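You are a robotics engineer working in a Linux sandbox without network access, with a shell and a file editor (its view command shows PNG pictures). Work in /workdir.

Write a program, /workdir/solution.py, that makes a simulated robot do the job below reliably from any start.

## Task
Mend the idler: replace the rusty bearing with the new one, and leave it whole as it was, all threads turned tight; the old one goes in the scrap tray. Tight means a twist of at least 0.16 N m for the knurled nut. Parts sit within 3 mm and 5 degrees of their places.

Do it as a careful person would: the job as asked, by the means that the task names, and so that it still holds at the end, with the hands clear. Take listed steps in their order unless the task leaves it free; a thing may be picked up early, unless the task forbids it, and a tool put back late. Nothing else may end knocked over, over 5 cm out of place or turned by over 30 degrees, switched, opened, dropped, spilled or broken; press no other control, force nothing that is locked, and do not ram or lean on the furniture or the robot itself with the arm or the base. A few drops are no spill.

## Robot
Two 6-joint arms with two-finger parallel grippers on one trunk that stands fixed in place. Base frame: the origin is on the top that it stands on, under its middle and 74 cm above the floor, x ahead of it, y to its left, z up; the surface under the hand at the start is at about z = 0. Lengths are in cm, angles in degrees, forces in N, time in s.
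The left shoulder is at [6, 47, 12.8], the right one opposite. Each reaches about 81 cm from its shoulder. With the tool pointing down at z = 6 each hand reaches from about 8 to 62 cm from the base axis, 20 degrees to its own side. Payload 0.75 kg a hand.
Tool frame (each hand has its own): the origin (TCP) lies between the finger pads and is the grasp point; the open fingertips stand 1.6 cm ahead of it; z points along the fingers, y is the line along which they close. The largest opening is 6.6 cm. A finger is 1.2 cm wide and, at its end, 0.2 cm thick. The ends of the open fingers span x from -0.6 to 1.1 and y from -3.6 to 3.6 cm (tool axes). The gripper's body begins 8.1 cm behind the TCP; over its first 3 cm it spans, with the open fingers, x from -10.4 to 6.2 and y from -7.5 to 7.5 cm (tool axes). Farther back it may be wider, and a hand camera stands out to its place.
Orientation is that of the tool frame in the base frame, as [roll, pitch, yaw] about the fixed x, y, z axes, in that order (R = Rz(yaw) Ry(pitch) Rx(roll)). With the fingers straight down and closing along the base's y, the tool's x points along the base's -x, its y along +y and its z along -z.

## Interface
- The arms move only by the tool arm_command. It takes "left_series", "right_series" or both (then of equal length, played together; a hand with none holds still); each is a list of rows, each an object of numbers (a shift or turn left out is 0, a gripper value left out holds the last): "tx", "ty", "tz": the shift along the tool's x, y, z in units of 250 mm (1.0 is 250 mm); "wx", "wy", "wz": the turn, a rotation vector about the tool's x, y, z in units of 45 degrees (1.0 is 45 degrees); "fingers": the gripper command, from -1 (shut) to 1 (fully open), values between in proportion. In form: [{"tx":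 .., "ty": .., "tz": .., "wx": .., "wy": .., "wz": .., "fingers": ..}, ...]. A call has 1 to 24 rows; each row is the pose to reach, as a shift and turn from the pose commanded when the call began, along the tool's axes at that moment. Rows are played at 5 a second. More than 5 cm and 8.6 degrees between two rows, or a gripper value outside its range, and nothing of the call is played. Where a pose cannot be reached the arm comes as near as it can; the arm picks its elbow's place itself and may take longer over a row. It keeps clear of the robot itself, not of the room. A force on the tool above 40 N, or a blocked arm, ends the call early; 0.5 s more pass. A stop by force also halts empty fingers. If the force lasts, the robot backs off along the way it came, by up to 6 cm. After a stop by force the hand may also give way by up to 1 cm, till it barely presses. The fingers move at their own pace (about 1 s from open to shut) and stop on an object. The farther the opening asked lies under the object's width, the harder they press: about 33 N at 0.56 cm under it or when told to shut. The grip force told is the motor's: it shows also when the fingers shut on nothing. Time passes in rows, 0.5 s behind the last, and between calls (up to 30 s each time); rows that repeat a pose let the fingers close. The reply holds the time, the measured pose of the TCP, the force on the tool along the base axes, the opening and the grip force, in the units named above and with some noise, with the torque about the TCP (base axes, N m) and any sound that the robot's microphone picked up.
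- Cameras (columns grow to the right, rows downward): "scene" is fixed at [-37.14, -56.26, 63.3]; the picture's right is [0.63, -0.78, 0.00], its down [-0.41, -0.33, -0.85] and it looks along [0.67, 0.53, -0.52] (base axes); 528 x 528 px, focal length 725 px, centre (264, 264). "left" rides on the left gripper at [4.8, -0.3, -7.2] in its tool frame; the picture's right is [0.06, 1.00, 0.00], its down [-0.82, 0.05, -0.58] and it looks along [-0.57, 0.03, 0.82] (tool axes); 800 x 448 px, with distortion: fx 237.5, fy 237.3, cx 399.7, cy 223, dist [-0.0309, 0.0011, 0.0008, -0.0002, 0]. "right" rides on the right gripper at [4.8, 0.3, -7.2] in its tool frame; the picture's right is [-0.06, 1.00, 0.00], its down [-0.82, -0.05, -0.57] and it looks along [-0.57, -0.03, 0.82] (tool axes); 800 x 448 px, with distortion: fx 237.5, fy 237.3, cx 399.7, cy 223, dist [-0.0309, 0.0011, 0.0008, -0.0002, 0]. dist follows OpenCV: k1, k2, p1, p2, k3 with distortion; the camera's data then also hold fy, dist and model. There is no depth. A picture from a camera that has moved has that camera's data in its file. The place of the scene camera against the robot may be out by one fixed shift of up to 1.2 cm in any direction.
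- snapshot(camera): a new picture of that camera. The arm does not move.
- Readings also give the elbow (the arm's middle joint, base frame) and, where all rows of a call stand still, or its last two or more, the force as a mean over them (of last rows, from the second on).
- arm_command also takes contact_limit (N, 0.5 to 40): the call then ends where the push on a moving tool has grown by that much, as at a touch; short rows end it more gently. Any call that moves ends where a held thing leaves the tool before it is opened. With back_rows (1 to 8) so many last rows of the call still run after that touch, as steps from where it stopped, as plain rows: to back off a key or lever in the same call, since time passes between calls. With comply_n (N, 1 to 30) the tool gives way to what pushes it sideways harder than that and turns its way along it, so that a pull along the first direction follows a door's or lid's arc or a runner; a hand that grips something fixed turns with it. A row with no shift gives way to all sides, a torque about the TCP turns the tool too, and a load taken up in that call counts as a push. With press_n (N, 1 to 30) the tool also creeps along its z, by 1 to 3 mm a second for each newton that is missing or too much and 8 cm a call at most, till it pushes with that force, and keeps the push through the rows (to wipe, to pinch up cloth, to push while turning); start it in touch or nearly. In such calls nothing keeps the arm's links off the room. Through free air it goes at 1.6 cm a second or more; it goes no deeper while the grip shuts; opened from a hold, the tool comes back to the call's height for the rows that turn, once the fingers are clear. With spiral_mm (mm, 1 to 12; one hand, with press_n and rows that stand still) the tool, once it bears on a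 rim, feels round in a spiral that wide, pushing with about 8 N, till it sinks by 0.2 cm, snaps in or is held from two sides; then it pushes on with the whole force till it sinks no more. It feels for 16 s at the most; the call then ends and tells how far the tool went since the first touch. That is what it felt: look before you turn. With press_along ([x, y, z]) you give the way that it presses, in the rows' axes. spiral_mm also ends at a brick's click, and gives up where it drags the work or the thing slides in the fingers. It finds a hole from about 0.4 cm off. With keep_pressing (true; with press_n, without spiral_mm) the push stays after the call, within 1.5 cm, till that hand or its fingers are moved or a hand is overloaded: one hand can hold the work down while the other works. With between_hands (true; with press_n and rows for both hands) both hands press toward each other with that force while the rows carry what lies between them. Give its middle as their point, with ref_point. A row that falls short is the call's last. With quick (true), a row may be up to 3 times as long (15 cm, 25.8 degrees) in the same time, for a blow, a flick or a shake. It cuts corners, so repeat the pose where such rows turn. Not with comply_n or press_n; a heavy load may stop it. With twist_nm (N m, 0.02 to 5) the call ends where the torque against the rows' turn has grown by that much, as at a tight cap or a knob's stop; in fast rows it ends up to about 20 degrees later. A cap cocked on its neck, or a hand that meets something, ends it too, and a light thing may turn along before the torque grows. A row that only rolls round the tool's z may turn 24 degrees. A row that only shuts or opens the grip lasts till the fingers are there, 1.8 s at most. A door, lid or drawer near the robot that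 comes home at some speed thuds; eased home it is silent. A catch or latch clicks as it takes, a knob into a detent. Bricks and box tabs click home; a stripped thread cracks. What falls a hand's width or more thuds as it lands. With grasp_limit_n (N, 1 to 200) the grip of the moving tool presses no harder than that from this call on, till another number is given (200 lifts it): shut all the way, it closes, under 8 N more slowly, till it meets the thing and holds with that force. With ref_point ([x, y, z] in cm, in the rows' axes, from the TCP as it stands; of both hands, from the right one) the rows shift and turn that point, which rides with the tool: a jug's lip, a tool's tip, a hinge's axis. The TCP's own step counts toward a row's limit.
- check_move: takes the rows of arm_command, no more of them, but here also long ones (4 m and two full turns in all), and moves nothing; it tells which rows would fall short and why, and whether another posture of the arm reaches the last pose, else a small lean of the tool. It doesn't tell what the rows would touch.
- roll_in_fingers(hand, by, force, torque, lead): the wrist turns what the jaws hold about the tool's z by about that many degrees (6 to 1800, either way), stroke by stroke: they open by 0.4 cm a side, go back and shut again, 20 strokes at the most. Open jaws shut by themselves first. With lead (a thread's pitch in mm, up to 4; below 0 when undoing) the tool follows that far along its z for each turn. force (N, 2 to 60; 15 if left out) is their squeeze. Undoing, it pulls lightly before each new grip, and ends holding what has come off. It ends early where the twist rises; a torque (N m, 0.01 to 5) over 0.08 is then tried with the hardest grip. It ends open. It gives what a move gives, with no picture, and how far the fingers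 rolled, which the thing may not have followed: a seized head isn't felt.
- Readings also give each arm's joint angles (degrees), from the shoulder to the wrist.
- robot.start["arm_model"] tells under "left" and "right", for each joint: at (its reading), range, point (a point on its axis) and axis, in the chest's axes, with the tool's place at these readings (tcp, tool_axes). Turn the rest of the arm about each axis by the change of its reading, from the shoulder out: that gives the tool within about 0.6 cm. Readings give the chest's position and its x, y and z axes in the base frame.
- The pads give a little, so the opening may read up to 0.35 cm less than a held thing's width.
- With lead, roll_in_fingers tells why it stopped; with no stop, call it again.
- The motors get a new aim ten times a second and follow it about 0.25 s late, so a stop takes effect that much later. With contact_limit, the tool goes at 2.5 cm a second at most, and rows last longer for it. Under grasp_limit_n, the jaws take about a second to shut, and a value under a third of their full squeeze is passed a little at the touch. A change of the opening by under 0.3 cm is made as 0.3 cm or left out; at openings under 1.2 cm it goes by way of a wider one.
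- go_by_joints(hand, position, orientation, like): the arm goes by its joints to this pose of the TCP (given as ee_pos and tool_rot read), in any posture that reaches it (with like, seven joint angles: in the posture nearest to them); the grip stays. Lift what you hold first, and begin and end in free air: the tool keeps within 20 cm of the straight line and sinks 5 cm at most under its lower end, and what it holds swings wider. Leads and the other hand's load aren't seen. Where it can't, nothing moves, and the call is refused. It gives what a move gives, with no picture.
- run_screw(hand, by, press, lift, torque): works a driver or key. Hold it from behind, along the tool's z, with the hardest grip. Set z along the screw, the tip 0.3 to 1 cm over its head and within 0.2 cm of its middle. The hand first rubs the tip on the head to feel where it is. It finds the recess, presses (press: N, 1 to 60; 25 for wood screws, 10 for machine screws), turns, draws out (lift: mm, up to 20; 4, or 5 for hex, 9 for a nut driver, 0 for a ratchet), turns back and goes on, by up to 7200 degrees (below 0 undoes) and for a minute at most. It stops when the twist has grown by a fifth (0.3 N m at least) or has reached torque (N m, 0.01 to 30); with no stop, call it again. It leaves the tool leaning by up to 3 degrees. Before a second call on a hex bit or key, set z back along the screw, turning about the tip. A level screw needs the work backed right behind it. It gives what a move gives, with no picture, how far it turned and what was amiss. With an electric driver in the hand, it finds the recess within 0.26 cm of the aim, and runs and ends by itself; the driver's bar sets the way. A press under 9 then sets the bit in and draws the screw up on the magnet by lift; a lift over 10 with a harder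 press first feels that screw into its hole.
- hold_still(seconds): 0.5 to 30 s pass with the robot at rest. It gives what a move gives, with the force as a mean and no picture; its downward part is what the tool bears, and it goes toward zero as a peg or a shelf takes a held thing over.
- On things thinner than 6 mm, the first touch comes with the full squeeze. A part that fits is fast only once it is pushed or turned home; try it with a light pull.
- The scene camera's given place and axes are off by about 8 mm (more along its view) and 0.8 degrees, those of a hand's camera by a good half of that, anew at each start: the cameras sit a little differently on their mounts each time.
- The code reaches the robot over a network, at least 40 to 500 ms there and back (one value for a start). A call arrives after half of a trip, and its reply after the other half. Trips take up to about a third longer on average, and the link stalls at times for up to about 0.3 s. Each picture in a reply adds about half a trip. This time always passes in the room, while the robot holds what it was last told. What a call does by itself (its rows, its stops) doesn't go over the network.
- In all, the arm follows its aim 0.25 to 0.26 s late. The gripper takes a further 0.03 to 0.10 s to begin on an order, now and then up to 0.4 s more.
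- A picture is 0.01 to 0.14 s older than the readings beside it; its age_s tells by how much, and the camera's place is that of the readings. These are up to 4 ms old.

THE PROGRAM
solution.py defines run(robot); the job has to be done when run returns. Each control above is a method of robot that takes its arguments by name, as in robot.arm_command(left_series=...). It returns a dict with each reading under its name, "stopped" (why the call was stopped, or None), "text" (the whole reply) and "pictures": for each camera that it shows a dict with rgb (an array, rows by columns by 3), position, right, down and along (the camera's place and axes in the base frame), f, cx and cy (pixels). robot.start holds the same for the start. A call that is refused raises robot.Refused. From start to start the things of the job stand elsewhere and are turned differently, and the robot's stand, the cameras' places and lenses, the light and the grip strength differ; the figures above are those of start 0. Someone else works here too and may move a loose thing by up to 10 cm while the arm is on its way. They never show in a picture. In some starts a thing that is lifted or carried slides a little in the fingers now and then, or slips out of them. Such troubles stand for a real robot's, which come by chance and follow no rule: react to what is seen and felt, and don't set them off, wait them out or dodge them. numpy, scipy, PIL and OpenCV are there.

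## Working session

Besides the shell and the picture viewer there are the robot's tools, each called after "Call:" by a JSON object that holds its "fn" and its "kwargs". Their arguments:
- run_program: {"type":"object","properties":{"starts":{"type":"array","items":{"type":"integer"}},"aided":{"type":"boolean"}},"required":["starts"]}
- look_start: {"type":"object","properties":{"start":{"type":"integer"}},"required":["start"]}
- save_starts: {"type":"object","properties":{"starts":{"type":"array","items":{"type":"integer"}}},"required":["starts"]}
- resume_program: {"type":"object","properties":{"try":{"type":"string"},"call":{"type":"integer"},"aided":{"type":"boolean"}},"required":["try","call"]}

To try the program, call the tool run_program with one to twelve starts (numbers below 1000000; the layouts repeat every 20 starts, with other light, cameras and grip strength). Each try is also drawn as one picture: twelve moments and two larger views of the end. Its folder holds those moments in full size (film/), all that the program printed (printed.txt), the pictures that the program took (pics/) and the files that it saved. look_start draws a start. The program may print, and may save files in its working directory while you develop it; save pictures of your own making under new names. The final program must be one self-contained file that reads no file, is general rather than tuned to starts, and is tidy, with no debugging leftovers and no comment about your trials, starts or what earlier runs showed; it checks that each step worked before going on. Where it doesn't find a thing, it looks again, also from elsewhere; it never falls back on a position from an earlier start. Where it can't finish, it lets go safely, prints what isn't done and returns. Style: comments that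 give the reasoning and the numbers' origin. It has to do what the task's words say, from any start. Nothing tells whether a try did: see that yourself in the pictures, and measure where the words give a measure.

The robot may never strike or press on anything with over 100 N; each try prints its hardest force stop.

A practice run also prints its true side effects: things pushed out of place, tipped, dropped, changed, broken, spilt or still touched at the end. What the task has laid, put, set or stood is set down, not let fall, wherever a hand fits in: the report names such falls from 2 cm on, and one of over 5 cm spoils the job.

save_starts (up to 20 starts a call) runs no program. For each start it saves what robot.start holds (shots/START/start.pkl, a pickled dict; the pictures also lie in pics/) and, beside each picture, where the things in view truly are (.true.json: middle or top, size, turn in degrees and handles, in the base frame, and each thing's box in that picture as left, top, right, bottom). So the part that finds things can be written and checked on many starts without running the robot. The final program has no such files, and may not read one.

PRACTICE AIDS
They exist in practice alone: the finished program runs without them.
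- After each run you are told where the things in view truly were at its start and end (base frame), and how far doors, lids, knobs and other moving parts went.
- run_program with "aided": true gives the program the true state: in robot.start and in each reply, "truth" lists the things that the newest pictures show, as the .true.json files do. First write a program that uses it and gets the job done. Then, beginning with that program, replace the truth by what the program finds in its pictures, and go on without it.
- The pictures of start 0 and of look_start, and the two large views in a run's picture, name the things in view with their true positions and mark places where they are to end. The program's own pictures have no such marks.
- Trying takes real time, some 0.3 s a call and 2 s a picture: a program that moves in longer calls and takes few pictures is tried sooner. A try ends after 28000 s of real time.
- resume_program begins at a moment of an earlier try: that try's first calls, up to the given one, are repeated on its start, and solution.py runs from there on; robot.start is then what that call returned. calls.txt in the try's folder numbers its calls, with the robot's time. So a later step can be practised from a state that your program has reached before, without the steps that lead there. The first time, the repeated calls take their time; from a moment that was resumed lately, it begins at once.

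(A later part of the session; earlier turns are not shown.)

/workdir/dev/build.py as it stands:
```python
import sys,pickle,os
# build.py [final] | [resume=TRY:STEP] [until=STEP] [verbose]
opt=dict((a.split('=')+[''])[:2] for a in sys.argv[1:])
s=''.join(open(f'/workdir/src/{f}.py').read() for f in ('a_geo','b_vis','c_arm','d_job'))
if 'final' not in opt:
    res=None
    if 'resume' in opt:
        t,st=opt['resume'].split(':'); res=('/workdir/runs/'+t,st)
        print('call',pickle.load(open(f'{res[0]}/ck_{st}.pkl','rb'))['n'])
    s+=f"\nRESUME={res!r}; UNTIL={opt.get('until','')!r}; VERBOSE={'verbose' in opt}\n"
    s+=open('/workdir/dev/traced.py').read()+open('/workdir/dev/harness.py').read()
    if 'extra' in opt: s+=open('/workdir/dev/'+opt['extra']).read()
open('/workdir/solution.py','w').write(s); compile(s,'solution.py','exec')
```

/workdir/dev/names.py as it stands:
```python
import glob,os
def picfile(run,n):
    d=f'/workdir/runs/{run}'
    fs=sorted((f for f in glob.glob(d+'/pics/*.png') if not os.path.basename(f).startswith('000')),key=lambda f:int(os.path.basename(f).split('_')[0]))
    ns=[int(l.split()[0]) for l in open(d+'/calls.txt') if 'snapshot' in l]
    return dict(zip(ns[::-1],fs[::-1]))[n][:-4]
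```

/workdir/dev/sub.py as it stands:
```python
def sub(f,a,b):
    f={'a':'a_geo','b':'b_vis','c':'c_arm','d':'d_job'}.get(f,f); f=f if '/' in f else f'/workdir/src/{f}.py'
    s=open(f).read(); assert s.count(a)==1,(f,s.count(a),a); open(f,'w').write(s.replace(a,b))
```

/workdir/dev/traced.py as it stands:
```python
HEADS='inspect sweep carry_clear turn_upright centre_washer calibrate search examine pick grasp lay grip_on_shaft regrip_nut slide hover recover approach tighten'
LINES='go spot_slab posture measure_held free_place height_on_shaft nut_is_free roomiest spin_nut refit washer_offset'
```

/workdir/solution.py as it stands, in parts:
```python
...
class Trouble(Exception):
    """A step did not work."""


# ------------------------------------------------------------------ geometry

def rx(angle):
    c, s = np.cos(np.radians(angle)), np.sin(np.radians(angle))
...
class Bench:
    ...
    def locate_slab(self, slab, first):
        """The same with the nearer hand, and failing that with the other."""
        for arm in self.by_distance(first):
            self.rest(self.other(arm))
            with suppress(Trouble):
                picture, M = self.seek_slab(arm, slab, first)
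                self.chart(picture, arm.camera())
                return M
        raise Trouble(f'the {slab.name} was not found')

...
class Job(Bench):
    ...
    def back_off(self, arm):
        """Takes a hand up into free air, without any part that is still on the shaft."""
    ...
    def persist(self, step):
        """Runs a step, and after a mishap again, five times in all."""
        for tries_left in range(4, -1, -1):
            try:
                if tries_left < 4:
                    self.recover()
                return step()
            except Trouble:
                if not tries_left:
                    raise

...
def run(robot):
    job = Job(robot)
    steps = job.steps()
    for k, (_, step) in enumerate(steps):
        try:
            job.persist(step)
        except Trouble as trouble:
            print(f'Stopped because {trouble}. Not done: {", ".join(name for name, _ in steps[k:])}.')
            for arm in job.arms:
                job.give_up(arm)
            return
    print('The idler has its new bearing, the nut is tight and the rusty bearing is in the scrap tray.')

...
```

```bash
cd /workdir && cat src/b_vis.py
```

```text
# ---------------------------------------------------------------- the things
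# Sizes were measured with the hand cameras. A part's frame lies in the middle of
# its underside. `rings` are its sharp circular edges as (radius, height), `solid`
# the cylinders (radius, from, to) that can hide them, `grip` the height of the
# fingertips when it is held, `width` the opening read then, and `seat` the height
# of its underside on the shaft. It is recognised where a `share` of its rings lies
# on edges; the pulley's steps, all one grey, show least. Only the nut has other
# rings from `below`. A ring counts where the sine of its `slant` to the view is large enough.

Part = namedtuple('Part', 'name rings solid grip width seat colour share below slant', defaults=[(), .35])
NUT = Part('nut', ((1.365, 1.53), (.405, 1.53)), ((1.365, .5, 1.53), (.8, 0, 1.53)), .6, 2.54, 10.1, 'grey', .7,
           ((1.365, .5), (.8, 0), (.49, 0)))
WASHER = Part('washer', ((1.605, .4), (.46, .4)), ((1.605, 0, .4),), 0, 3.03, 9.67, 'grey', .55)
NEW = Part('new bearing', ((1.48, 1.1), (.62, 1.1)), ((1.48, 0, 1.1),), .25, 2.83, 2.8, 'grey', .52)
OLD = NEW._replace(name='rusty bearing', colour='rust')
# The pulley is gripped by its hub. The bush and the washer ride on it, fenced in by the fingers.
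STACK = Part('pulley', ((4.41, 1.42), (3.635, 2.87), (2.81, 4.12)),
             ((4.41, 0, 1.42), (3.635, 1.42, 2.87), (2.81, 2.87, 4.12), (1.605, 4.12, 6.17)),
             4.35, 3.28, 3.9, 'grey', .4)
NEW_HELD = NEW._replace(rings=((1.445, 1.1), (.66, 1.1)))  # between the jaws it is near enough to show its chamfers

Slab = namedtuple('Slab', 'name half top colour')  # an oblong, by half its length and width
PLATE = Slab('idler', (8., 5.2), 1.65, 'green')
BOARD = Slab('spares board', (7., 5.), .9, 'brown')
TRAY = Slab('scrap tray', (6., 4.5), 2.6, 'red')
PEG, TRAY_FLOOR = (.6, 1.5), .4  # radius and top of the peg in the board's middle
PLATE_FOOT = .38  # the plate's sides end this far above the table
PLATE_HOLES = [(a * 6.2, b * 3.4) for a in (-1, 1) for b in (-1, 1)]
SHAFT = [(2.2, 1.65, 2.8), (.6, 2.8, 10.9)]
SHAFT_STEP, STUD_TOP = 9.8, 10.9

# Outline of the +y finger's end as the hand camera sees it, in tool axes with the
# jaws shut, and the middle of the fingertips, which is the point that is steered.
FINGER = np.array([[1.37, 1.64, -1.44], [.89, .01, 1.56], [-.11, -.01, 1.40], [-1.21, .30, -1.48]])
TIP = np.array([.38, 0, 1.5])


# -------------------------------------------------------------------- vision
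# In this section M is always the pose of the thing in the camera's frame.

class Picture:
    """A picture with its lens. Colours are judged against the table's wood,
    which takes out the camera's colour cast and the light's strength."""

    def __init__(self, data):
        self.image = data['rgb'].astype(np.float32)
        U, _, Vt = np.linalg.svd(np.array([data['right'], data['down'], data['along']], float).T)
        self.told = pose(U @ Vt, data['position'])
        self.focal = np.array([data['f'], data.get('fy', data['f'])])
        self.centre = np.array([data['cx'], data['cy']])
        self.distortion = np.array(data.get('dist', np.zeros(5)), float)
        self.blind = np.zeros(self.image.shape[:2], np.uint8)
        some = self.image[::3, ::3].reshape(-1, 3) + 1
        some = some[some[:, 0] > .3 * some[:, 0].max()]
        # Wood makes up over a fifth of these bright pixels, and under 4 % of them are yellower.
        yellow = np.log(some[:, 1] / some[:, 2])
        peak = np.percentile(yellow, 90)
        for _ in range(3):
            wooden = np.abs(yellow - peak) < .12
            peak = np.median(yellow[wooden])
        self.wood = np.median(some[wooden], 0)

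    def tones(self, rgb):
        """Brightness, redness and yellowness as logarithms; wood has 0 for each."""
        L = np.log((np.maximum(rgb, 0) + 3) / (self.wood + 3))
        return L[..., 1], L[..., 0] - L[..., 1], L[..., 1] - L[..., 2]

    def project(self, P):
        z = np.maximum(P[..., 2], 1e-3)
        x, y = P[..., 0] / z, P[..., 1] / z
        k1, k2, p1, p2, k3 = self.distortion
        r2 = np.minimum(x * x + y * y, 6)
        g = 1 + r2 * (k1 + r2 * (k2 + r2 * k3))
        return np.stack([x * g + 2 * p1 * x * y + p2 * (r2 + 2 * x * x),
                         y * g + 2 * p2 * x * y + p1 * (r2 + 2 * y * y)], -1) * self.focal + self.centre

    def sample(self, uv):
        uv = uv.astype(np.float32)
        return cv2.remap(self.image, uv[..., 0], uv[..., 1], cv2.INTER_CUBIC, borderMode=cv2.BORDER_REPLICATE)

    def shows(self, uv, margin=4):
        """Which of these pixels lie in the picture and not behind the fingers."""
        rows, columns = self.blind.shape
        u, v = np.clip(uv[..., 0], 0, columns - 1), np.clip(uv[..., 1], 0, rows - 1)
        return ((u > margin) & (u < columns - 1 - margin) & (v > margin) & (v < rows - 1 - margin)
                & (self.blind[v.astype(int), u.astype(int)] == 0))

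    def blank_fingers(self, mount, opening):
        for sign in (-1, 1):
            outline = np.vstack([[1.9, 3.3, -4.3], FINGER, [-2.1, .5, -4.]])
            uv = self.project(carry(inv(mount), (outline + [0, opening / 2, 0]) * [1, sign, 1]))
            edge = self.centre[0] + sign * 900
            cv2.fillPoly(self.blind, [np.int32(np.r_[uv, [[uv[-1, 0], 600], [edge, 600], [edge, uv[0, 1]]]])], 1)
        self.blind = cv2.dilate(self.blind, np.ones((7, 7), np.uint8))

    def plan(self, M, z, half, cell):
        """The plane at height z of frame M seen from above: its tones, which cells
        the picture shows, and the cells' coordinates along either axis."""
        grid = np.arange(-half, half + cell / 2, cell)
        X, Y = np.meshgrid(grid, grid)
        P = carry(M, np.stack([X, Y, np.full_like(X, z)], -1))
        uv = self.project(P)
        seen = self.shows(uv, 1) & (P[..., 2] > .3 * norm(P, axis=-1))
        return self.tones(cv2.GaussianBlur(self.sample(uv), (0, 0), .8)), seen, grid


def painted(tones, colour):
    """Which pixels have this colour; each limit lies midway between neighbours."""
    bright, red, yellow = tones
    green = .5 * yellow - red
    if colour == 'green':
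        return (green > .14) & (bright > -1.5)
    if colour == 'red':
        return (red > .3) & (bright > -2.3)
    if colour == 'rust':
        return (red > .17) & (red - yellow < .5)
    if colour == 'grey':
        return (yellow < -.15) & (red < .1) & (bright > -1.4) & (green < .06)
    warm = (red > -.12) & (red < .25) & (yellow > -.15)
    if colour == 'brown':
        return warm & (red > .03) & (bright < -.35)
    return warm & (bright > -.9)


def blurred(mask, kernel):
    """The share of the kernel that the mask fills, for every place."""
    kernel = kernel.astype(np.float32)
    return cv2.filter2D(mask.astype(np.float32), -1, kernel / kernel.sum(), borderType=cv2.BORDER_CONSTANT)


def find_slab(picture, M, slab, half, yaws, cell=.25):
    """Looks in frame M for a coloured oblong with wood round it. Gives a
    score that is 1 where all of that is seen, and its pose."""
    length, width = slab.half
    tones, seen, grid = picture.plan(M, slab.top, half, cell)
    own = seen & painted(tones, slab.colour)
    sign = own * 1. - (seen & painted(tones, 'wood') & ~own)
    X, Y = np.meshgrid(*[cell * np.arange(-(11 // cell), 11 // cell + 1)] * 2)
    fits = []
    for yaw in yaws:
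        u, v = np.abs(np.tensordot(rz(yaw)[:2, :2].T, [X, Y], 1))
        inner = (u < length) & (v < width)
        rim = (u < length + 1.2) & (v < width + 1.2) & ~inner
        score = .7 * blurred(sign, inner) - .3 * blurred(sign, rim)
        i, j = np.unravel_index(score.argmax(), score.shape)
        fits.append((score[i, j], pose(rz(yaw), [grid[j], grid[i], 0])))
    return max(fits, key=lambda fit: fit[0])


def circle(radius, z, count, middle=(0, 0)):
    """Points and tangents of a level circle."""
    a = np.arange(count) * 2 * np.pi / count
    c, s, flat = np.cos(a), np.sin(a), np.zeros(count)
    return np.c_[middle[0] + radius * c, middle[1] + radius * s, flat + z], np.c_[-s, c, flat]


def hidden(P, eye, cylinders, grow=0.):
    """Which points the cylinders round the z axis hide from the eye."""
    d = eye - P
    d[np.abs(d[:, 2]) < 1e-9, 2] = 1e-9
    nearest = -(P[:, :2] * d[:, :2]).sum(1) / np.maximum((d[:, :2] ** 2).sum(1), 1e-9)
    out = np.zeros(len(P), bool)
    for radius, low, high in cylinders:
        ends = np.sort([(low + .01 - P[:, 2]) / d[:, 2], (high - .01 - P[:, 2]) / d[:, 2]], 0).clip(0, 1)
        t = np.clip(nearest, *ends)
        out |= (ends[1] > ends[0]) & (norm(P[:, :2] + t[:, None] * d[:, :2], axis=1) < radius + grow - .002)
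    return out


def across(picture, M, P, tangents):
    """Pixels of edge points, and the edge's normal there."""
    uv = picture.project(carry(M, P))
    t = picture.project(carry(M, P + .01 * tangents)) - uv
    return uv, np.c_[-t[:, 1], t[:, 0]] / (norm(t, axis=1)[:, None] + 1e-12)


def find_edges(picture, M, P, tangents, span, strength):
    """Looks `span` pixels to either side of each edge point for the peak of
    strength(colours, their slope). Gives its pixel, the normal and its height."""
    uv, n = across(picture, M, P, tangents)
    s = np.arange(-span - 4, span + 4.01, .5)
    line, along = uv[:, None] + s[None, :, None] * n[:, None], n[:, None, ::-1] * [1, -1]
    colours = sum(picture.sample(line + k * along) for k in (-.8, 0, .8)) / 3
    g = strength(colours, 2 * gaussian_filter1d(colours, 1.2, axis=1, order=1))
    peak = (g >= np.roll(g, 1, 1)) & (g >= np.roll(g, -1, 1)) & (np.abs(s) <= span)
    k = np.where(peak, g * np.exp(-.5 * (s / (1.2 * span)) ** 2), -1e9).argmax(1).clip(1, len(s) - 2)
    i = np.arange(len(P))
    a, b, c = g[i, k - 1], g[i, k], g[i, k + 1]
    offset = s[k] + .5 * np.clip(.5 * (a - c) / np.minimum(a - 2 * b + c, -1e-6), -.5, .5)
    return uv + offset[:, None] * n, n, b * peak[i, k]


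def any_change(colours, slope):
    return norm(slope, axis=2) / (norm(colours.mean(1), axis=1)[:, None] + 25)


def align(picture, M, P, pixels, normals, span, guess, weight):
    """Robust least squares: the pose that brings the points P onto the edges found,
    held toward `guess` by `weight`. Also the misses and the pose's information."""
    def misses(M):
        return ((picture.project(carry(M, P)) - pixels) * normals).sum(1)

    for _ in range(4):
        r = misses(M)
        J = np.array([(misses(M @ step) - r) / 1e-3 for step in SMALL_STEPS]).T
        w = 1 / max(span / 4, .6) ** 2 / (1 + (r / max(span / 6, .3)) ** 2)
        information = J.T @ (J * w[:, None])
        M = M @ twist(-np.linalg.solve(information + weight, J.T @ (w * r) + weight @ gap(guess, M)))
    return M, np.abs(misses(M)), information


SMALL_STEPS = [twist(e * 1e-3) for e in np.eye(6)]


def within(*spread):
    """The weight for a pose whose shift and turn are known to these standard deviations."""
    return np.diag(1 / np.array(spread, float) ** 2)


def fit_plate(picture, M, guess, weight, spans, cylinders):
    """Fits the bracket's outline and its four holes. Gives the pose, its
    information, and whether enough of the outline was found."""
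    def green_to_wood(colours, slope):
        _, red, yellow = picture.tones(gaussian_filter1d(colours, 1.5, axis=1))
        fits = (np.roll(red, 6, 1) < -.17) & (np.roll(red, -5, 1) > -.12) & (np.roll(yellow, -5, 1) > -.15)
        return slope[..., 0] * fits

    def clear(P, grow):
        return ~hidden(P, eye, cylinders, grow) & picture.shows(picture.project(carry(M, P)))

    for span in spans:
        eye, P, tangents = inv(M)[:3, 3], [], []
        for k in range(4):
            out, half = np.roll(PLATE.half, k)
            normal, along = rz(90 * k).T[:2]
            # A side that faces the camera meets the wood at its foot.
            z = PLATE_FOOT if eye @ normal > out else PLATE.top
            s = np.arange(.4 - half, half - .39, .3)
            P.append(normal * out + s[:, None] * along + [0, 0, z])
            tangents.append(np.tile(along, (len(s), 1)))
        P, tangents = np.vstack(P), np.vstack(tangents)
        due = clear(P, .25)
        if due.sum() < 12:
            return M, None, False
        pixels, normals, strength = find_edges(picture, M, P[due], tangents[due], span, green_to_wood)
        good = (strength > 3) & picture.shows(pixels)
        found = [(P[due][good], pixels[good], normals[good])]
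        for hole in PLATE_HOLES if span <= 3 else ():
            P, tangents = circle(.44, PLATE.top, 8, hole)
            if clear(P, .15).all():
                pixels, normals, strength = find_edges(picture, M, P, tangents, 1.5, lambda _, slope: slope[..., 1])
                if strength.min() > 5:
                    found.append((P, pixels, normals))
        M, miss, information = align(picture, M, *map(np.vstack, zip(*found)), span, guess, weight)
    return M, information, (miss[:good.sum()] < .6).sum() >= max(12, .6 * due.sum())


def outline(picture, M, part):
    """The points of a part's rings that can be seen, with their tangents. Rings seen
    nearly edge-on are left out, as any straight edge would fit them."""
    eye = inv(M)[:3, 3]
    rings = part.below if part.below and eye[2] < 0 else part.rings
    P, tangents = map(np.vstack, zip(*(circle(r, z, int(16 + 20 * min(r, 2))) for r, z in rings)))
    seen = (~hidden(P, eye, part.solid) & picture.shows(picture.project(carry(M, P)))
            & (np.abs(eye[2] - P[:, 2]) > part.slant * norm(eye - P, axis=1)))
    return P[seen], tangents[seen]


def fit_part(picture, part, guess, spread, search=0.):
    """Fits a part's rings, first trying level shifts of up to `search` cm.
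    Gives the pose and the share of the visible rings that lies on edges."""
    M = guess
    P, tangents = outline(picture, M, part)
    if len(P) < 25:
        return M, 0.
    if search:
        pixel = norm(M[:3, 3]) / picture.focal[0]
        grid = np.arange(-search, search + pixel, max(1.5 * pixel, search / 20))
        shifts = np.array([[a, b, 0] if part.slant else [0, a, b] for a in grid for b in grid])
        n, uv = across(picture, M, P, tangents)[1], picture.project(carry(M, P + shifts[:, None]))
        a, b = picture.sample(uv + 1.5 * n), picture.sample(uv - 1.5 * n)
        score = np.minimum(norm(a - b, axis=2) / (norm(a + b, axis=2) + 50), .15).mean(1)
        M = M @ pose(None, shifts[score.argmax()])
    for span in (4, 2.5, 1.5):
        P, tangents = outline(picture, M, part)
        if len(P) < 25:
            return M, 0.
        pixels, normals, strength = find_edges(picture, M, P, tangents, span, any_change)
        good = strength > .04
        M, miss, _ = align(picture, M, P[good], pixels[good], normals[good], span, guess, within(*spread))
    return M, np.exp(-.5 * (miss / .45) ** 2).sum() / len(P)


def postures(part, face):
    """How a part may lie with the middle of its widest face at this place: flat, propped up, or on its head."""
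    axes = [np.eye(3)] + [rz(yaw) @ ry(13 if part is STACK else 30) for yaw in range(0, 360, 90)]
    poses = [pose(axis, face) @ pose(None, [0, 0, -part.solid[0][2]]) for axis in axes]
    return poses + [pose(rx(180), face)] * bool(part.below)


def on_edge(part, place):
    """How a part may stand on its edge at this place on the table."""
    radius, low, high = part.solid[0]
    return [pose(rz(yaw), [*place[:2], 0]) @ pose(ry(90), [-(low + high) / 2, 0, radius]) for yaw in range(0, 360, 20)]


def rims_of(part):
    """A part on its edge shows from above as a band between its two rims; its faces mirror the table."""
    radius, low, high = part.solid[0]
    return part._replace(rings=((radius, low), (radius, high)) + part.below[1:2], below=(), slant=0, share=.5)


def upper_face(part, M):
    return carry(M, [0, 0, part.solid[0][2] * (M[2, 2] > 0)])


def find_blobs(picture, camera, part, near, lone=False, cell=.25):
    """Places within 16 cm of `near` where a disc of the part's colour stands out, best first. A part
    on its edge shows as a mere speck, which counts if it is `lone`: two thirds surrounded by plain ground."""
    radius, _, top = part.solid[0]
    around = pose(None, [*near[:2], .4])  # midway between the table and the board's top
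    tones, seen, grid = picture.plan(inv(camera) @ around, top, 16, cell)
    mask = seen & painted(tones, part.colour)
    ground = seen & ~mask & np.any([painted(tones, colour) for colour in ('wood', 'brown', 'red', 'green')], 0)
    r = np.hypot(*np.meshgrid(*[cell * np.arange(-((radius + 1.5) // cell), (radius + 1.5) // cell + 1)] * 2))
    disc, surround = (r < radius) & ((r > .4 * radius) | lone), (r > radius + .4) & (r < radius + 1.3)
    score = blurred(mask, disc) - blurred(mask, surround)
    counts = (score > .12) & (blurred(ground, surround) > .65) if lone else score > .25
    peaks = np.argwhere((score == cv2.dilate(score, np.ones((9, 9)))) & counts)
    return [carry(around, [grid[j], grid[i], 0]) for i, j in sorted(peaks, key=lambda p: -score[tuple(p)])[:6]]


def best(fits, least):
    """Of (share, pose) pairs, the pose with the greatest share, or None if that is too small."""
    return max([(least, None)] + fits, key=lambda fit: fit[0])[1]


def fit_fingers(picture, mount, opening):
    """Corrects the camera's pose on the gripper from the fingers' outline, dark
    against the table. Gives None where the outline isn't clear."""
    P, tangents = [], []
    for sign in (-1, 1):
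        V = (FINGER + [0, opening / 2, 0]) * [1, sign, 1]
        for k, stretch in enumerate(((.35, .92, 16), (.2, .8, 8), (.08, .8, 16))):
            d = V[k + 1] - V[k]
            P.append(V[k] + np.linspace(*stretch)[:, None] * d)
            tangents.append(np.tile(sign * d / norm(d), (stretch[2], 1)))
    P, tangents, M = np.vstack(P), np.vstack(tangents), inv(mount)
    grid = np.arange(-1.5, 1.51, .15)
    shifts = np.array(np.meshgrid(grid, grid, grid[::2])).reshape(3, -1).T
    n, uv = across(picture, M, P, tangents)[1], picture.project(carry(M, P)[None] + shifts[:, None])
    a, b = picture.sample(uv + 3 * n)[..., 0], picture.sample(uv - 3 * n)[..., 0]
    M = pose(None, shifts[np.clip((a - b) / (a + b + 20), -.25, .25).mean(1).argmax()]) @ M
    weight = within(9, 9, 9, .3, .3, .3)  # the camera's given axes are nearly right
    for span in (5, 3, 2):
        pixels, normals, strength = find_edges(picture, M, P, tangents, span, lambda _, slope: slope[..., 0])
        good = strength > 4
        M, miss, _ = align(picture, M, P[good], pixels[good], normals[good], span, inv(mount), weight)
    return inv(M) if (miss < .7).sum() > .75 * len(P) else None
```

```bash
cd /workdir && python3 - <<'E'
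exec(open('/workdir/dev/sub.py').read())
sub('a','''    """A step did not work."""

''','''    """A step did not work."""


MISHAPS = Trouble, ValueError  # the latter is what a fit to an unusable picture raises

''')
sub('d','''            except Trouble:
                if not tries_left:''','''            except MISHAPS:
                if not tries_left:''')
sub('d','''            with suppress(Trouble):
                self.back_off(arm)''','''            with suppress(*MISHAPS):
                self.back_off(arm)''')
sub('d','''        except Trouble as trouble:
            print(f'Stopped because {trouble}. Not''','''        except MISHAPS as trouble:
            print(f'Stopped: {trouble}. Not''')
E
diff -r src tmp/src_062; python3 dev/build.py final; wc solution.py; grep -n "truth\|open(\|pickle\|import" solution.py; python3 -m pyflakes solution.py 2>&1 | head; cp -r src tmp/src_final1
```

```text
diff -r src/a_geo.py tmp/src_062/a_geo.py
23,25d22
< MISHAPS = Trouble, ValueError  # the latter is what a fit to an unusable picture raises
< 
< 
diff -r src/d_job.py tmp/src_062/d_job.py
974c974
<             except MISHAPS:
---
>             except Trouble:
981c981
<             with suppress(*MISHAPS):
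---
>             with suppress(Trouble):
995,996c995,996
<         except MISHAPS as trouble:
<             print(f'Stopped: {trouble}. Not done: {", ".join(name for name, _ in steps[k:])}.')
---
>         except Trouble as trouble:
>             print(f'Stopped because {trouble}. Not done: {", ".join(name for name, _ in steps[k:])}.')
 1818 11785 90028 solution.py
8:from collections import namedtuple
9:from contextlib import suppress
10:from itertools import product
12:import cv2
13:import numpy as np
14:from numpy.linalg import inv, norm
15:from scipy.ndimage import distance_transform_edt, gaussian_filter1d
16:from scipy.spatial.transform import Rotation
python3.13: No module named pyflakes
```

Call:
{"fn": "run_program", "kwargs": {"starts": [1000,1001,1002,1003,1004,1005,1006,1007,1008,1009,1010,1011]}}

```text
start 1000: the program ran to its end; ended at 892 s after 550 calls; force stops 0; side effects: none; picture: runs/063_start1000/film.png
truly, at the start (base frame, cm): idler bracket middle [22.5, -7.5, 5.5], turned -139.0 degrees; new bearing middle [33.2, 19.4, 1.1], turned -25.0 degrees; step pulley middle [22.5, -7.5, 6.4], turned -139.0 degrees; flanged bush middle [22.5, -7.5, 8.4], turned -139.0 degrees; end washer middle [22.5, -7.5, 9.9], turned -139.0 degrees; knurled nut middle [22.5, -7.5, 10.9], turned -139.0 degrees; scrap top [28.3, -32.3, 0.4], turned -126.0 degrees; scrap tray middle [28.3, -32.3, 1.3], turned -126.0 degrees; spares board middle [28.1, 24.3, 0.8], turned -98.0 degrees; pulley leaflet middle [48.4, -5.3, 13.3], turned -92.0 degrees
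truly, at the end (base frame, cm): idler bracket middle [21.9, -7.6, 5.5], turned -134.0 degrees; new bearing middle [21.9, -7.6, 3.4], turned -109.0 degrees; step pulley middle [21.9, -7.6, 6.4], turned -137.0 degrees; flanged bush middle [21.9, -7.6, 8.4], turned -137.0 degrees; end washer middle [21.9, -7.6, 9.9], turned -136.0 degrees; knurled nut middle [21.9, -7.6, 10.9], turned -133.0 degrees; rusty bearing middle [28.3, -32.3, 1.0], turned 131.0 degrees; scrap top [28.3, -32.3, 0.4], turned -126.0 degrees; scrap tray middle [28.3, -32.3, 1.3], turned -126.0 degrees; spares board middle [28.1, 24.3, 0.8], turned -98.0 degrees; pulley leaflet middle [48.4, -5.3, 13.3], turned -92.0 degrees
The idler has its new bearing, the nut is tight and the rusty bearing is in the scrap tray.

start 1001: the program ran to its end; ended at 870 s after 511 calls; force stops 0; side effects: none; picture: runs/063_start1001/film.png
truly, at the start (base frame, cm): idler bracket middle [21.3, 5.1, 5.5], turned -130.0 degrees; new bearing middle [40.4, 29.0, 1.5], turned -142.0 degrees; step pulley middle [21.3, 5.1, 6.4], turned -130.0 degrees; flanged bush middle [21.3, 5.1, 8.4], turned -130.0 degrees; end washer middle [21.3, 5.1, 9.9], turned -130.0 degrees; knurled nut middle [21.3, 5.1, 10.9], turned -130.0 degrees; scrap top [32.1, -24.5, 0.4], turned -89.0 degrees; scrap tray middle [32.1, -24.5, 1.3], turned -89.0 degrees; pulley leaflet middle [55.7, -0.7, 13.3], turned -97.0 degrees; spares board middle [42.7, 35.7, 0.8], turned -86.0 degrees
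truly, at the end (base frame, cm): idler bracket middle [21.3, 5.1, 5.5], turned -130.0 degrees; step pulley middle [21.3, 5.1, 6.4], turned -135.0 degrees; flanged bush middle [21.3, 5.1, 8.4], turned -135.0 degrees; end washer middle [21.3, 5.2, 9.9], turned -134.0 degrees; knurled nut middle [21.3, 5.1, 10.9], turned -90.0 degrees; rusty bearing middle [32.3, -24.5, 1.0], turned -171.0 degrees; scrap top [32.1, -24.5, 0.4], turned -89.0 degrees; spares board middle [42.7, 35.7, 0.8], turned -86.0 degrees; scrap tray middle [32.1, -24.5, 1.3], turned -89.0 degrees
The idler has its new bearing, the nut is tight and the rusty bearing is in the scrap tray.

start 1002: the program ran to its end; ended at 918 s after 538 calls; force stops 0; side effects: none; picture: runs/063_start1002/film.png
truly, at the start (base frame, cm): idler bracket middle [19.1, -6.1, 5.5], turned -112.0 degrees; new bearing middle [27.9, 32.7, 1.5], turned 116.0 degrees; step pulley middle [19.1, -6.1, 6.4], turned -112.0 degrees; end washer middle [19.1, -6.1, 9.9], turned -112.0 degrees; knurled nut middle [19.1, -6.1, 10.9], turned -112.0 degrees; scrap top [23.8, -25.4, 0.4], turned -63.0 degrees; spares board middle [27.3, 38.4, 0.8], turned -67.0 degrees; scrap tray middle [23.8, -25.4, 1.3], turned -63.0 degrees
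truly, at the end (base frame, cm): idler bracket middle [19.1, -6.1, 5.5], turned -112.0 degrees; new bearing middle [19.1, -6.1, 3.4], turned -179.0 degrees; step pulley middle [19.1, -6.1, 6.4], turned -114.0 degrees; end washer middle [19.1, -6.1, 9.9], turned -113.0 degrees; knurled nut middle [19.1, -6.1, 10.9], turned -37.0 degrees; rusty bearing middle [23.8, -25.2, 1.0], turned -147.0 degrees; scrap top [23.8, -25.4, 0.4], turned -63.0 degrees; spares board middle [27.3, 38.4, 0.8], turned -67.0 degrees; scrap tray middle [23.8, -25.4, 1.3], turned -63.0 degrees; pulley leaflet middle [45.4, 4.1, 13.3], turned -94.0 degrees
The idler has its new bearing, the nut is tight and the rusty bearing is in the scrap tray.

start 1003: the program ran to its end; ended at 932 s after 572 calls; force stops 0; side effects: none; picture: runs/063_start1003/film.png
truly, at the start (base frame, cm): idler bracket middle [22.4, 7.9, 5.5], turned -56.0 degrees; new bearing middle [32.6, 45.9, 1.5], turned -29.0 degrees; step pulley middle [22.4, 7.9, 6.4], turned -56.0 degrees; flanged bush middle [22.4, 7.9, 8.4], turned -56.0 degrees; end washer middle [22.4, 7.9, 9.9], turned -56.0 degrees; knurled nut middle [22.4, 7.9, 10.9], turned -56.0 degrees; scrap top [33.0, -22.7, 0.4], turned -112.0 degrees; scrap tray middle [33.0, -22.7, 1.3], turned -112.0 degrees; pulley leaflet middle [55.3, -0.3, 13.3], turned -87.0 degrees; spares board middle [30.2, 42.8, 0.8], turned -114.0 degrees
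truly, at the end (base frame, cm): idler bracket middle [22.3, 8.0, 5.5], turned -57.0 degrees; step pulley middle [22.3, 8.0, 6.4], turned -50.0 degrees; flanged bush middle [22.3, 8.0, 8.4], turned -50.0 degrees; end washer middle [22.3, 8.0, 9.9], turned -51.0 degrees; knurled nut middle [22.3, 8.0, 10.9], turned -17.0 degrees; rusty bearing middle [33.2, -22.9, 1.0], turned -170.0 degrees; scrap top [33.0, -22.7, 0.4], turned -112.0 degrees; spares board middle [30.2, 42.8, 0.8], turned -114.0 degrees; scrap tray middle [33.0, -22.7, 1.3], turned -112.0 degrees
The idler has its new bearing, the nut is tight and the rusty bearing is in the scrap tray.

start 1004: the program ran to its end; ended at 883 s after 505 calls; force stops 0; side effects: none; picture: runs/063_start1004/film.png
truly, at the start (base frame, cm): idler bracket middle [22.0, 5.2, 5.5], turned -102.0 degrees; new bearing middle [37.7, 40.6, 1.5], turned 142.0 degrees; step pulley middle [22.0, 5.2, 6.4], turned -102.0 degrees; end washer middle [22.0, 5.2, 9.9], turned -102.0 degrees; knurled nut middle [22.0, 5.2, 10.9], turned -102.0 degrees; scrap top [41.9, -18.9, 0.4], turned -61.0 degrees; pulley leaflet middle [57.7, 8.7, 13.3], turned -86.0 degrees; scrap tray middle [41.9, -18.9, 1.3], turned -61.0 degrees; spares board middle [36.6, 34.6, 0.8], turned -70.0 degrees
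truly, at the end (base frame, cm): idler bracket middle [21.9, 5.2, 5.5], turned -102.0 degrees; step pulley middle [22.0, 5.2, 6.4], turned -103.0 degrees; end washer middle [21.9, 5.2, 9.9], turned -102.0 degrees; knurled nut middle [21.9, 5.2, 10.9], turned -69.0 degrees; rusty bearing middle [41.8, -18.9, 1.0], turned -111.0 degrees; scrap top [41.9, -18.9, 0.4], turned -60.0 degrees; spares board middle [36.6, 34.6, 0.8], turned -70.0 degrees; scrap tray middle [41.9, -18.9, 1.3], turned -60.0 degrees; pulley leaflet middle [57.7, 8.7, 13.3], turned -86.0 degrees
The idler has its new bearing, the nut is tight and the rusty bearing is in the scrap tray.

start 1005: the program ran to its end; ended at 1404 s after 870 calls; force stops 1, the hardest at 40 N; side effects: none; picture: runs/063_start1005/film.png
truly, at the start (base frame, cm): idler bracket middle [41.0, 4.7, 5.5], turned -57.0 degrees; new bearing middle [38.3, 35.3, 1.5], turned -165.0 degrees; step pulley middle [41.0, 4.7, 6.4], turned -57.0 degrees; flanged bush middle [41.0, 4.7, 8.4], turned -57.0 degrees; end washer middle [41.0, 4.7, 9.9], turned -57.0 degrees; knurled nut middle [41.0, 4.7, 10.9], turned -57.0 degrees; scrap top [42.2, -27.1, 0.4], turned -122.0 degrees; scrap tray middle [42.2, -27.1, 1.3], turned -122.0 degrees; spares board middle [38.6, 37.6, 0.8], turned -123.0 degrees; pulley leaflet middle [62.3, 1.2, 13.3], turned -87.0 degrees
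truly, at the end (base frame, cm): idler bracket middle [41.0, 5.0, 5.5], turned -61.0 degrees; step pulley middle [41.0, 4.9, 6.4], turned -55.0 degrees; flanged bush middle [41.0, 4.9, 8.4], turned -55.0 degrees; end washer middle [40.9, 4.9, 9.9], turned -43.0 degrees; knurled nut middle [41.0, 5.0, 10.9], turned 6.0 degrees; rusty bearing middle [42.3, -27.2, 1.0], turned -153.0 degrees; scrap top [42.2, -27.1, 0.4], turned -122.0 degrees; spares board middle [38.6, 37.6, 0.8], turned -123.0 degrees; scrap tray middle [42.2, -27.1, 1.3], turned -122.0 degrees
The idler has its new bearing, the nut is tight and the rusty bearing is in the scrap tray.

start 1006: the program ran to its end; ended at 896 s after 562 calls; force stops 0; side effects: none; picture: runs/063_start1006/film.png
truly, at the start (base frame, cm): idler bracket middle [23.3, 1.7, 5.5], turned -159.0 degrees; new bearing middle [34.4, 37.9, 1.5], turned -13.0 degrees; step pulley middle [23.3, 1.7, 6.4], turned -159.0 degrees; flanged bush middle [23.3, 1.7, 8.4], turned -159.0 degrees; end washer middle [23.3, 1.7, 9.9], turned -159.0 degrees; knurled nut middle [23.3, 1.7, 10.9], turned -159.0 degrees; scrap top [29.8, -23.5, 0.4], turned -92.0 degrees; scrap tray middle [29.8, -23.5, 1.3], turned -92.0 degrees; pulley leaflet middle [49.3, -1.4, 13.3], turned -89.0 degrees; spares board middle [30.0, 36.5, 0.8], turned -91.0 degrees
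truly, at the end (base frame, cm): idler bracket middle [23.3, 1.8, 5.5], turned -159.0 degrees; step pulley middle [23.4, 1.7, 6.4], turned -159.0 degrees; flanged bush middle [23.3, 1.7, 8.4], turned -159.0 degrees; end washer middle [23.3, 1.7, 9.9], turned -158.0 degrees; knurled nut middle [23.3, 1.8, 10.9], turned -122.0 degrees; rusty bearing middle [30.0, -23.7, 1.0], turned 103.0 degrees; scrap top [29.8, -23.5, 0.4], turned -92.0 degrees; spares board middle [30.0, 36.5, 0.8], turned -91.0 degrees; scrap tray middle [29.8, -23.5, 1.3], turned -92.0 degrees; pulley leaflet middle [49.3, -1.4, 13.3], turned -89.0 degrees
The idler has its new bearing, the nut is tight and the rusty bearing is in the scrap tray.

start 1007: the program ran to its end; ended at 1058 s after 549 calls; force stops 0; side effects: none; picture: runs/063_start1007/film.png
truly, at the start (base frame, cm): idler bracket middle [5.5, 20.3, 5.5], turned -63.0 degrees; new bearing middle [26.2, 31.4, 1.1], turned 180.0 degrees; step pulley middle [5.5, 20.3, 6.4], turned -63.0 degrees; flanged bush middle [5.5, 20.3, 8.4], turned -63.0 degrees; end washer middle [5.5, 20.3, 9.9], turned -63.0 degrees; knurled nut middle [5.5, 20.3, 10.9], turned -63.0 degrees; scrap top [25.5, -21.4, 0.4], turned -65.0 degrees; spares board middle [24.5, 39.2, 0.8], turned -69.0 degrees; scrap tray middle [25.5, -21.4, 1.3], turned -65.0 degrees; pulley leaflet middle [46.7, 4.0, 13.3], turned -88.0 degrees
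truly, at the end (base frame, cm): idler bracket middle [5.7, 20.4, 5.5], turned -62.0 degrees; step pulley middle [5.7, 20.4, 6.4], turned -57.0 degrees; flanged bush middle [5.7, 20.4, 8.4], turned -57.0 degrees; end washer middle [5.7, 20.4, 9.9], turned -59.0 degrees; knurled nut middle [5.7, 20.4, 10.9], turned -13.0 degrees; rusty bearing middle [25.5, -21.3, 1.0], turned -73.0 degrees; scrap top [25.5, -21.4, 0.4], turned -65.0 degrees; spares board middle [24.5, 39.2, 0.8], turned -69.0 degrees; scrap tray middle [25.5, -21.4, 1.3], turned -65.0 degrees; pulley leaflet middle [46.7, 4.0, 13.3], turned -88.0 degrees
The idler has its new bearing, the nut is tight and the rusty bearing is in the scrap tray.

start 1008: the program ran to its end; ended at 849 s after 520 calls; force stops 0; side effects: none; picture: runs/063_start1008/film.png
truly, at the start (base frame, cm): idler bracket middle [23.5, 17.2, 5.5], turned -132.0 degrees; new bearing middle [32.3, 39.9, 1.5], turned 58.0 degrees; step pulley middle [23.5, 17.2, 6.4], turned -132.0 degrees; flanged bush middle [23.5, 17.2, 8.4], turned -132.0 degrees; end washer middle [23.5, 17.2, 9.9], turned -132.0 degrees; knurled nut middle [23.5, 17.2, 10.9], turned -132.0 degrees; scrap top [28.0, -22.1, 0.4], turned -114.0 degrees; spares board middle [31.3, 35.6, 0.8], turned -99.0 degrees; pulley leaflet middle [49.6, 12.8, 13.3], turned -92.0 degrees; scrap tray middle [28.0, -22.1, 1.3], turned -114.0 degrees
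truly, at the end (base frame, cm): idler bracket middle [23.5, 17.2, 5.5], turned -132.0 degrees; step pulley middle [23.5, 17.2, 6.4], turned -131.0 degrees; flanged bush middle [23.5, 17.2, 8.4], turned -131.0 degrees; end washer middle [23.5, 17.2, 9.9], turned -131.0 degrees; knurled nut middle [23.5, 17.2, 10.9], turned -80.0 degrees; rusty bearing middle [28.3, -22.0, 1.0], turned 132.0 degrees; scrap top [28.0, -22.1, 0.4], turned -114.0 degrees; spares board middle [31.3, 35.6, 0.8], turned -99.0 degrees; scrap tray middle [28.0, -22.1, 1.3], turned -114.0 degrees; pulley leaflet middle [49.6, 12.8, 13.3], turned -92.0 degrees
The idler has its new bearing, the nut is tight and the rusty bearing is in the scrap tray.

start 1009: the program ran to its end; ended at 961 s after 540 calls; force stops 0; side effects: none; picture: runs/063_start1009/film.png
truly, at the start (base frame, cm): idler bracket middle [27.1, 15.8, 5.5], turned -76.0 degrees; new bearing middle [26.1, 34.3, 1.1], turned 41.0 degrees; step pulley middle [27.1, 15.8, 6.4], turned -76.0 degrees; flanged bush middle [27.1, 15.8, 8.4], turned -76.0 degrees; end washer middle [27.1, 15.8, 9.9], turned -76.0 degrees; knurled nut middle [27.1, 15.8, 10.9], turned -76.0 degrees; scrap top [25.8, -20.1, 0.4], turned -112.0 degrees; spares board middle [28.0, 42.4, 0.8], turned -87.0 degrees; pulley leaflet middle [47.0, 11.0, 13.3], turned -93.0 degrees; scrap tray middle [25.8, -20.1, 1.3], turned -112.0 degrees
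truly, at the end (base frame, cm): idler bracket middle [27.1, 15.8, 5.5], turned -76.0 degrees; step pulley middle [27.1, 15.8, 6.4], turned -95.0 degrees; flanged bush middle [27.0, 15.8, 8.4], turned -95.0 degrees; end washer middle [27.1, 15.8, 9.9], turned -96.0 degrees; knurled nut middle [27.1, 15.8, 10.9], turned -34.0 degrees; rusty bearing middle [25.8, -20.2, 1.0], turned -180.0 degrees; scrap top [25.8, -20.1, 0.4], turned -112.0 degrees; spares board middle [28.0, 42.4, 0.8], turned -87.0 degrees; pulley leaflet middle [47.0, 11.0, 13.3], turned -93.0 degrees; scrap tray middle [25.8, -20.1, 1.3], turned -112.0 degrees
The idler has its new bearing, the nut is tight and the rusty bearing is in the scrap tray.

start 1010: the program ran to its end; ended at 888 s after 570 calls; force stops 0; side effects: none; picture: runs/063_start1010/film.png
truly, at the start (base frame, cm): idler bracket middle [26.4, 3.2, 5.5], turned -101.0 degrees; new bearing middle [24.0, 37.5, 1.2], turned 123.0 degrees; step pulley middle [26.4, 3.2, 6.4], turned -101.0 degrees; flanged bush middle [26.4, 3.2, 8.4], turned -101.0 degrees; end washer middle [26.4, 3.2, 9.9], turned -101.0 degrees; knurled nut middle [26.4, 3.2, 10.9], turned -101.0 degrees; scrap top [39.4, -20.9, 0.4], turned -62.0 degrees; pulley leaflet middle [52.5, 16.0, 13.3], turned -83.0 degrees; scrap tray middle [39.4, -20.9, 1.3], turned -62.0 degrees; spares board middle [28.1, 42.1, 0.8], turned -64.0 degrees
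truly, at the end (base frame, cm): idler bracket middle [26.4, 3.3, 5.5], turned -100.0 degrees; step pulley middle [26.4, 3.3, 6.4], turned -101.0 degrees; end washer middle [26.5, 3.2, 9.9], turned -101.0 degrees; knurled nut middle [26.4, 3.3, 10.9], turned -68.0 degrees; rusty bearing middle [39.6, -20.9, 1.0], turned -176.0 degrees; scrap top [39.5, -20.9, 0.4], turned -62.0 degrees; spares board middle [28.1, 42.1, 0.8], turned -64.0 degrees; scrap tray middle [39.5, -20.9, 1.3], turned -62.0 degrees; pulley leaflet middle [52.5, 16.0, 13.3], turned -83.0 degrees
The idler has its new bearing, the nut is tight and the rusty bearing is in the scrap tray.

start 1011: the program ran to its end; ended at 937 s after 517 calls; force stops 0; side effects: none; picture: runs/063_start1011/film.png
truly, at the start (base frame, cm): idler bracket middle [23.7, 5.9, 5.5], turned -80.0 degrees; new bearing middle [36.2, 37.6, 1.5], turned 79.0 degrees; step pulley middle [23.7, 5.9, 6.4], turned -80.0 degrees; flanged bush middle [23.7, 5.9, 8.4], turned -80.0 degrees; end washer middle [23.7, 5.9, 9.9], turned -80.0 degrees; knurled nut middle [23.7, 5.9, 10.9], turned -80.0 degrees; scrap top [37.9, -28.4, 0.4], turned -99.0 degrees; pulley leaflet middle [54.4, 17.0, 13.3], turned -89.0 degrees; scrap tray middle [37.9, -28.4, 1.3], turned -99.0 degrees; spares board middle [33.9, 34.7, 0.8], turned -88.0 degrees
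truly, at the end (base frame, cm): idler bracket middle [23.6, 6.0, 5.5], turned -81.0 degrees; step pulley middle [23.7, 6.0, 6.4], turned -86.0 degrees; flanged bush middle [23.7, 6.0, 8.4], turned -86.0 degrees; end washer middle [23.7, 5.9, 9.9], turned -83.0 degrees; knurled nut middle [23.6, 6.0, 10.9], turned -34.0 degrees; rusty bearing middle [38.1, -28.2, 1.0], turned -176.0 degrees; scrap top [37.9, -28.4, 0.4], turned -99.0 degrees; spares board middle [33.9, 34.7, 0.8], turned -88.0 degrees; scrap tray middle [37.9, -28.4, 1.3], turned -99.0 degrees; pulley leaflet middle [54.4, 17.0, 13.3], turned -89.0 degrees
The idler has its new bearing, the nut is tight and the rusty bearing is in the scrap tray.
```

```bash
cd /workdir; cat src/a_geo.py src/b_vis.py src/c_arm.py src/d_job.py | cmp - solution.py && echo "solution.py is the final build"; ls runs/063_start1005; head -5 runs/063_start1005/calls.txt | cut -c1-260; echo ...; grep -n -i "stop\|left the tool\|thud\|blocked" runs/063_start10*/calls.txt | cut -c1-260 | head -50
```

```text
solution.py is the final build
calls.txt
film
film.png
pics
printed.txt
solution.py
1 4.7 s arm_command
2 5.9 s arm_command
3 9.3 s arm_command
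4 9.4 s snapshot
5 12.9 s arm_command
...
```

View /workdir/runs/063_start1005/film.png

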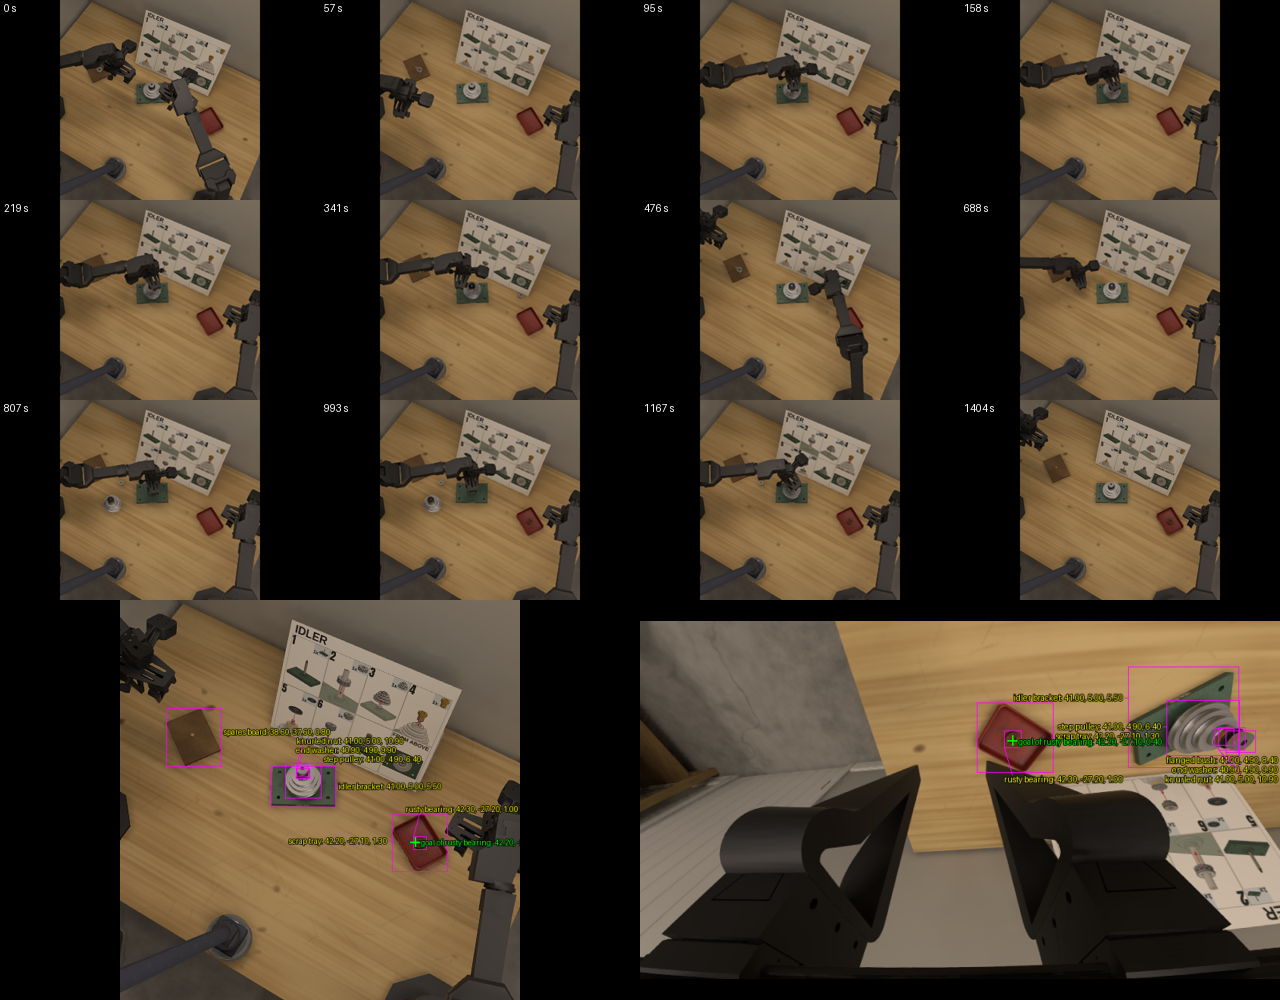

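```bash
cd /workdir; ls runs/063_start1005/pics | wc -l; ls runs/063_start1005/pics | head -8; ls runs/063_start1005/film; awk '$2>230 && $2<420' runs/063_start1005/calls.txt | awk '{printf "%s:%s:%s  ", $1,$2,substr($4,1,1)} END {print ""}'; cat dev/pm.py
```

```text
418
000_left.json
000_left.png
000_right.json
000_right.png
000_scene.json
000_scene.png
005_right.json
005_right.png
00_0s.png
01_57s.png
02_95s.png
03_158s.png
04_219s.png
05_341s.png
06_476s.png
07_688s.png
08_807s.png
09_993s.png
10_1167s.png
11_1404s.png
131:230.5:a  132:231.9:a  133:233.1:a  134:234.3:a  135:238.4:a  136:238.4:s  137:239.8:a  138:241.0:a  139:243.2:a  140:244.2:a  141:248.2:a  142:249.8:a  143:251.0:a  144:252.2:a  145:253.4:a  146:254.7:a  147:258.7:a  148:258.8:s  149:260.1:a  150:261.3:a  151:263.5:a  152:264.5:a  153:268.5:a  154:269.7:a  155:270.7:a  156:272.1:a  157:273.1:a  158:274.5:a  159:275.5:a  160:276.9:a  161:277.9:a  162:278.9:a  163:279.9:a  164:280.9:a  165:282.5:a  166:283.8:a  167:285.0:a  168:286.2:a  169:290.4:a  170:290.4:s  171:291.8:a  172:293.8:a  173:294.8:a  174:298.8:a  175:300.0:a  176:301.0:a  177:302.4:a  178:303.4:a  179:304.8:a  180:305.8:a  181:307.2:a  182:308.2:a  183:309.2:a  184:310.2:a  185:311.3:a  186:312.9:a  187:314.1:a  188:318.3:a  189:318.4:s  190:320.3:a  191:320.4:s  192:322.2:a  193:322.3:s  194:323.7:a  195:324.9:a  196:326.1:a  197:327.3:a  198:330.1:a  199:331.1:a  200:333.1:a  201:335.3:a  202:340.8:a  203:342.6:a  204:342.6:s  205:342.8:s  206:344.1:a  207:344.2:s  208:348.3:a  209:348.4:s  210:353.9:a  211:353.9:s  212:359.1:a  213:359.1:s  214:361.7:a  215:361.8:s  216:364.9:a  217:364.9:s  218:367.4:a  219:367.5:s  220:370.5:a  221:370.6:s  222:372.8:a  223:372.8:s  224:376.1:a  225:376.2:s  226:379.9:a  227:379.9:s  228:382.5:a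  229:382.6:s  230:386.9:a  231:387.0:s  232:390.6:a  233:390.7:s  234:394.2:a  235:394.3:s  236:398.7:a  237:398.7:s  238:403.0:a  239:403.1:s  240:407.6:a  241:407.7:s  242:411.8:a  243:411.9:s  244:416.8:a  245:416.9:s  246:419.6:a  247:419.7:s  
import sys,cv2,numpy as np,glob
# pm.py out scale cols box run:n ...
out,sc,cols,box=sys.argv[1],float(sys.argv[2]),int(sys.argv[3]),sys.argv[4]
ims=[]; exec(open('/workdir/dev/names.py').read())
for a in sys.argv[5:]:
    if ':' in a: run,a=a.split(':')
    im=cv2.imread(picfile(run,int(a))+'.png')
    if box!='-':
        x0,y0,x1,y1=map(int,box.split(',')); im=im[y0:y1,x0:x1]
    im=cv2.resize(im,None,fx=sc,fy=sc,interpolation=cv2.INTER_CUBIC if sc>=1 else cv2.INTER_AREA)
    cv2.putText(im,f"{run} {a}",(3,14),0,.45,(0,255,255),1); ims.append(im)
while len(ims)%cols: ims.append(ims[0]*0)
cv2.imwrite(out,np.vstack([np.hstack(ims[i:i+cols]) for i in range(0,len(ims),cols)]))
```

```bash
cd /workdir; python3 dev/pm.py tmp/m1005.png .6 3 - 063_start1005:193 204 207 211 215 219 && echo ok; for r in runs/063_start10*; do echo -n "$r: "; wc -l < $r/calls.txt; done; cat dev/traced.py | head -60
```

```text
ok
runs/063_start1000: 550
runs/063_start1001: 511
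runs/063_start1002: 538
runs/063_start1003: 572
runs/063_start1004: 505
runs/063_start1005: 870
runs/063_start1006: 562
runs/063_start1007: 549
runs/063_start1008: 520
runs/063_start1009: 540
runs/063_start1010: 570
runs/063_start1011: 517
HEADS='inspect sweep carry_clear turn_upright centre_washer calibrate search examine pick grasp lay grip_on_shaft regrip_nut slide hover recover approach tighten'
LINES='go spot_slab posture measure_held free_place height_on_shaft nut_is_free roomiest spin_nut refit washer_offset'
```

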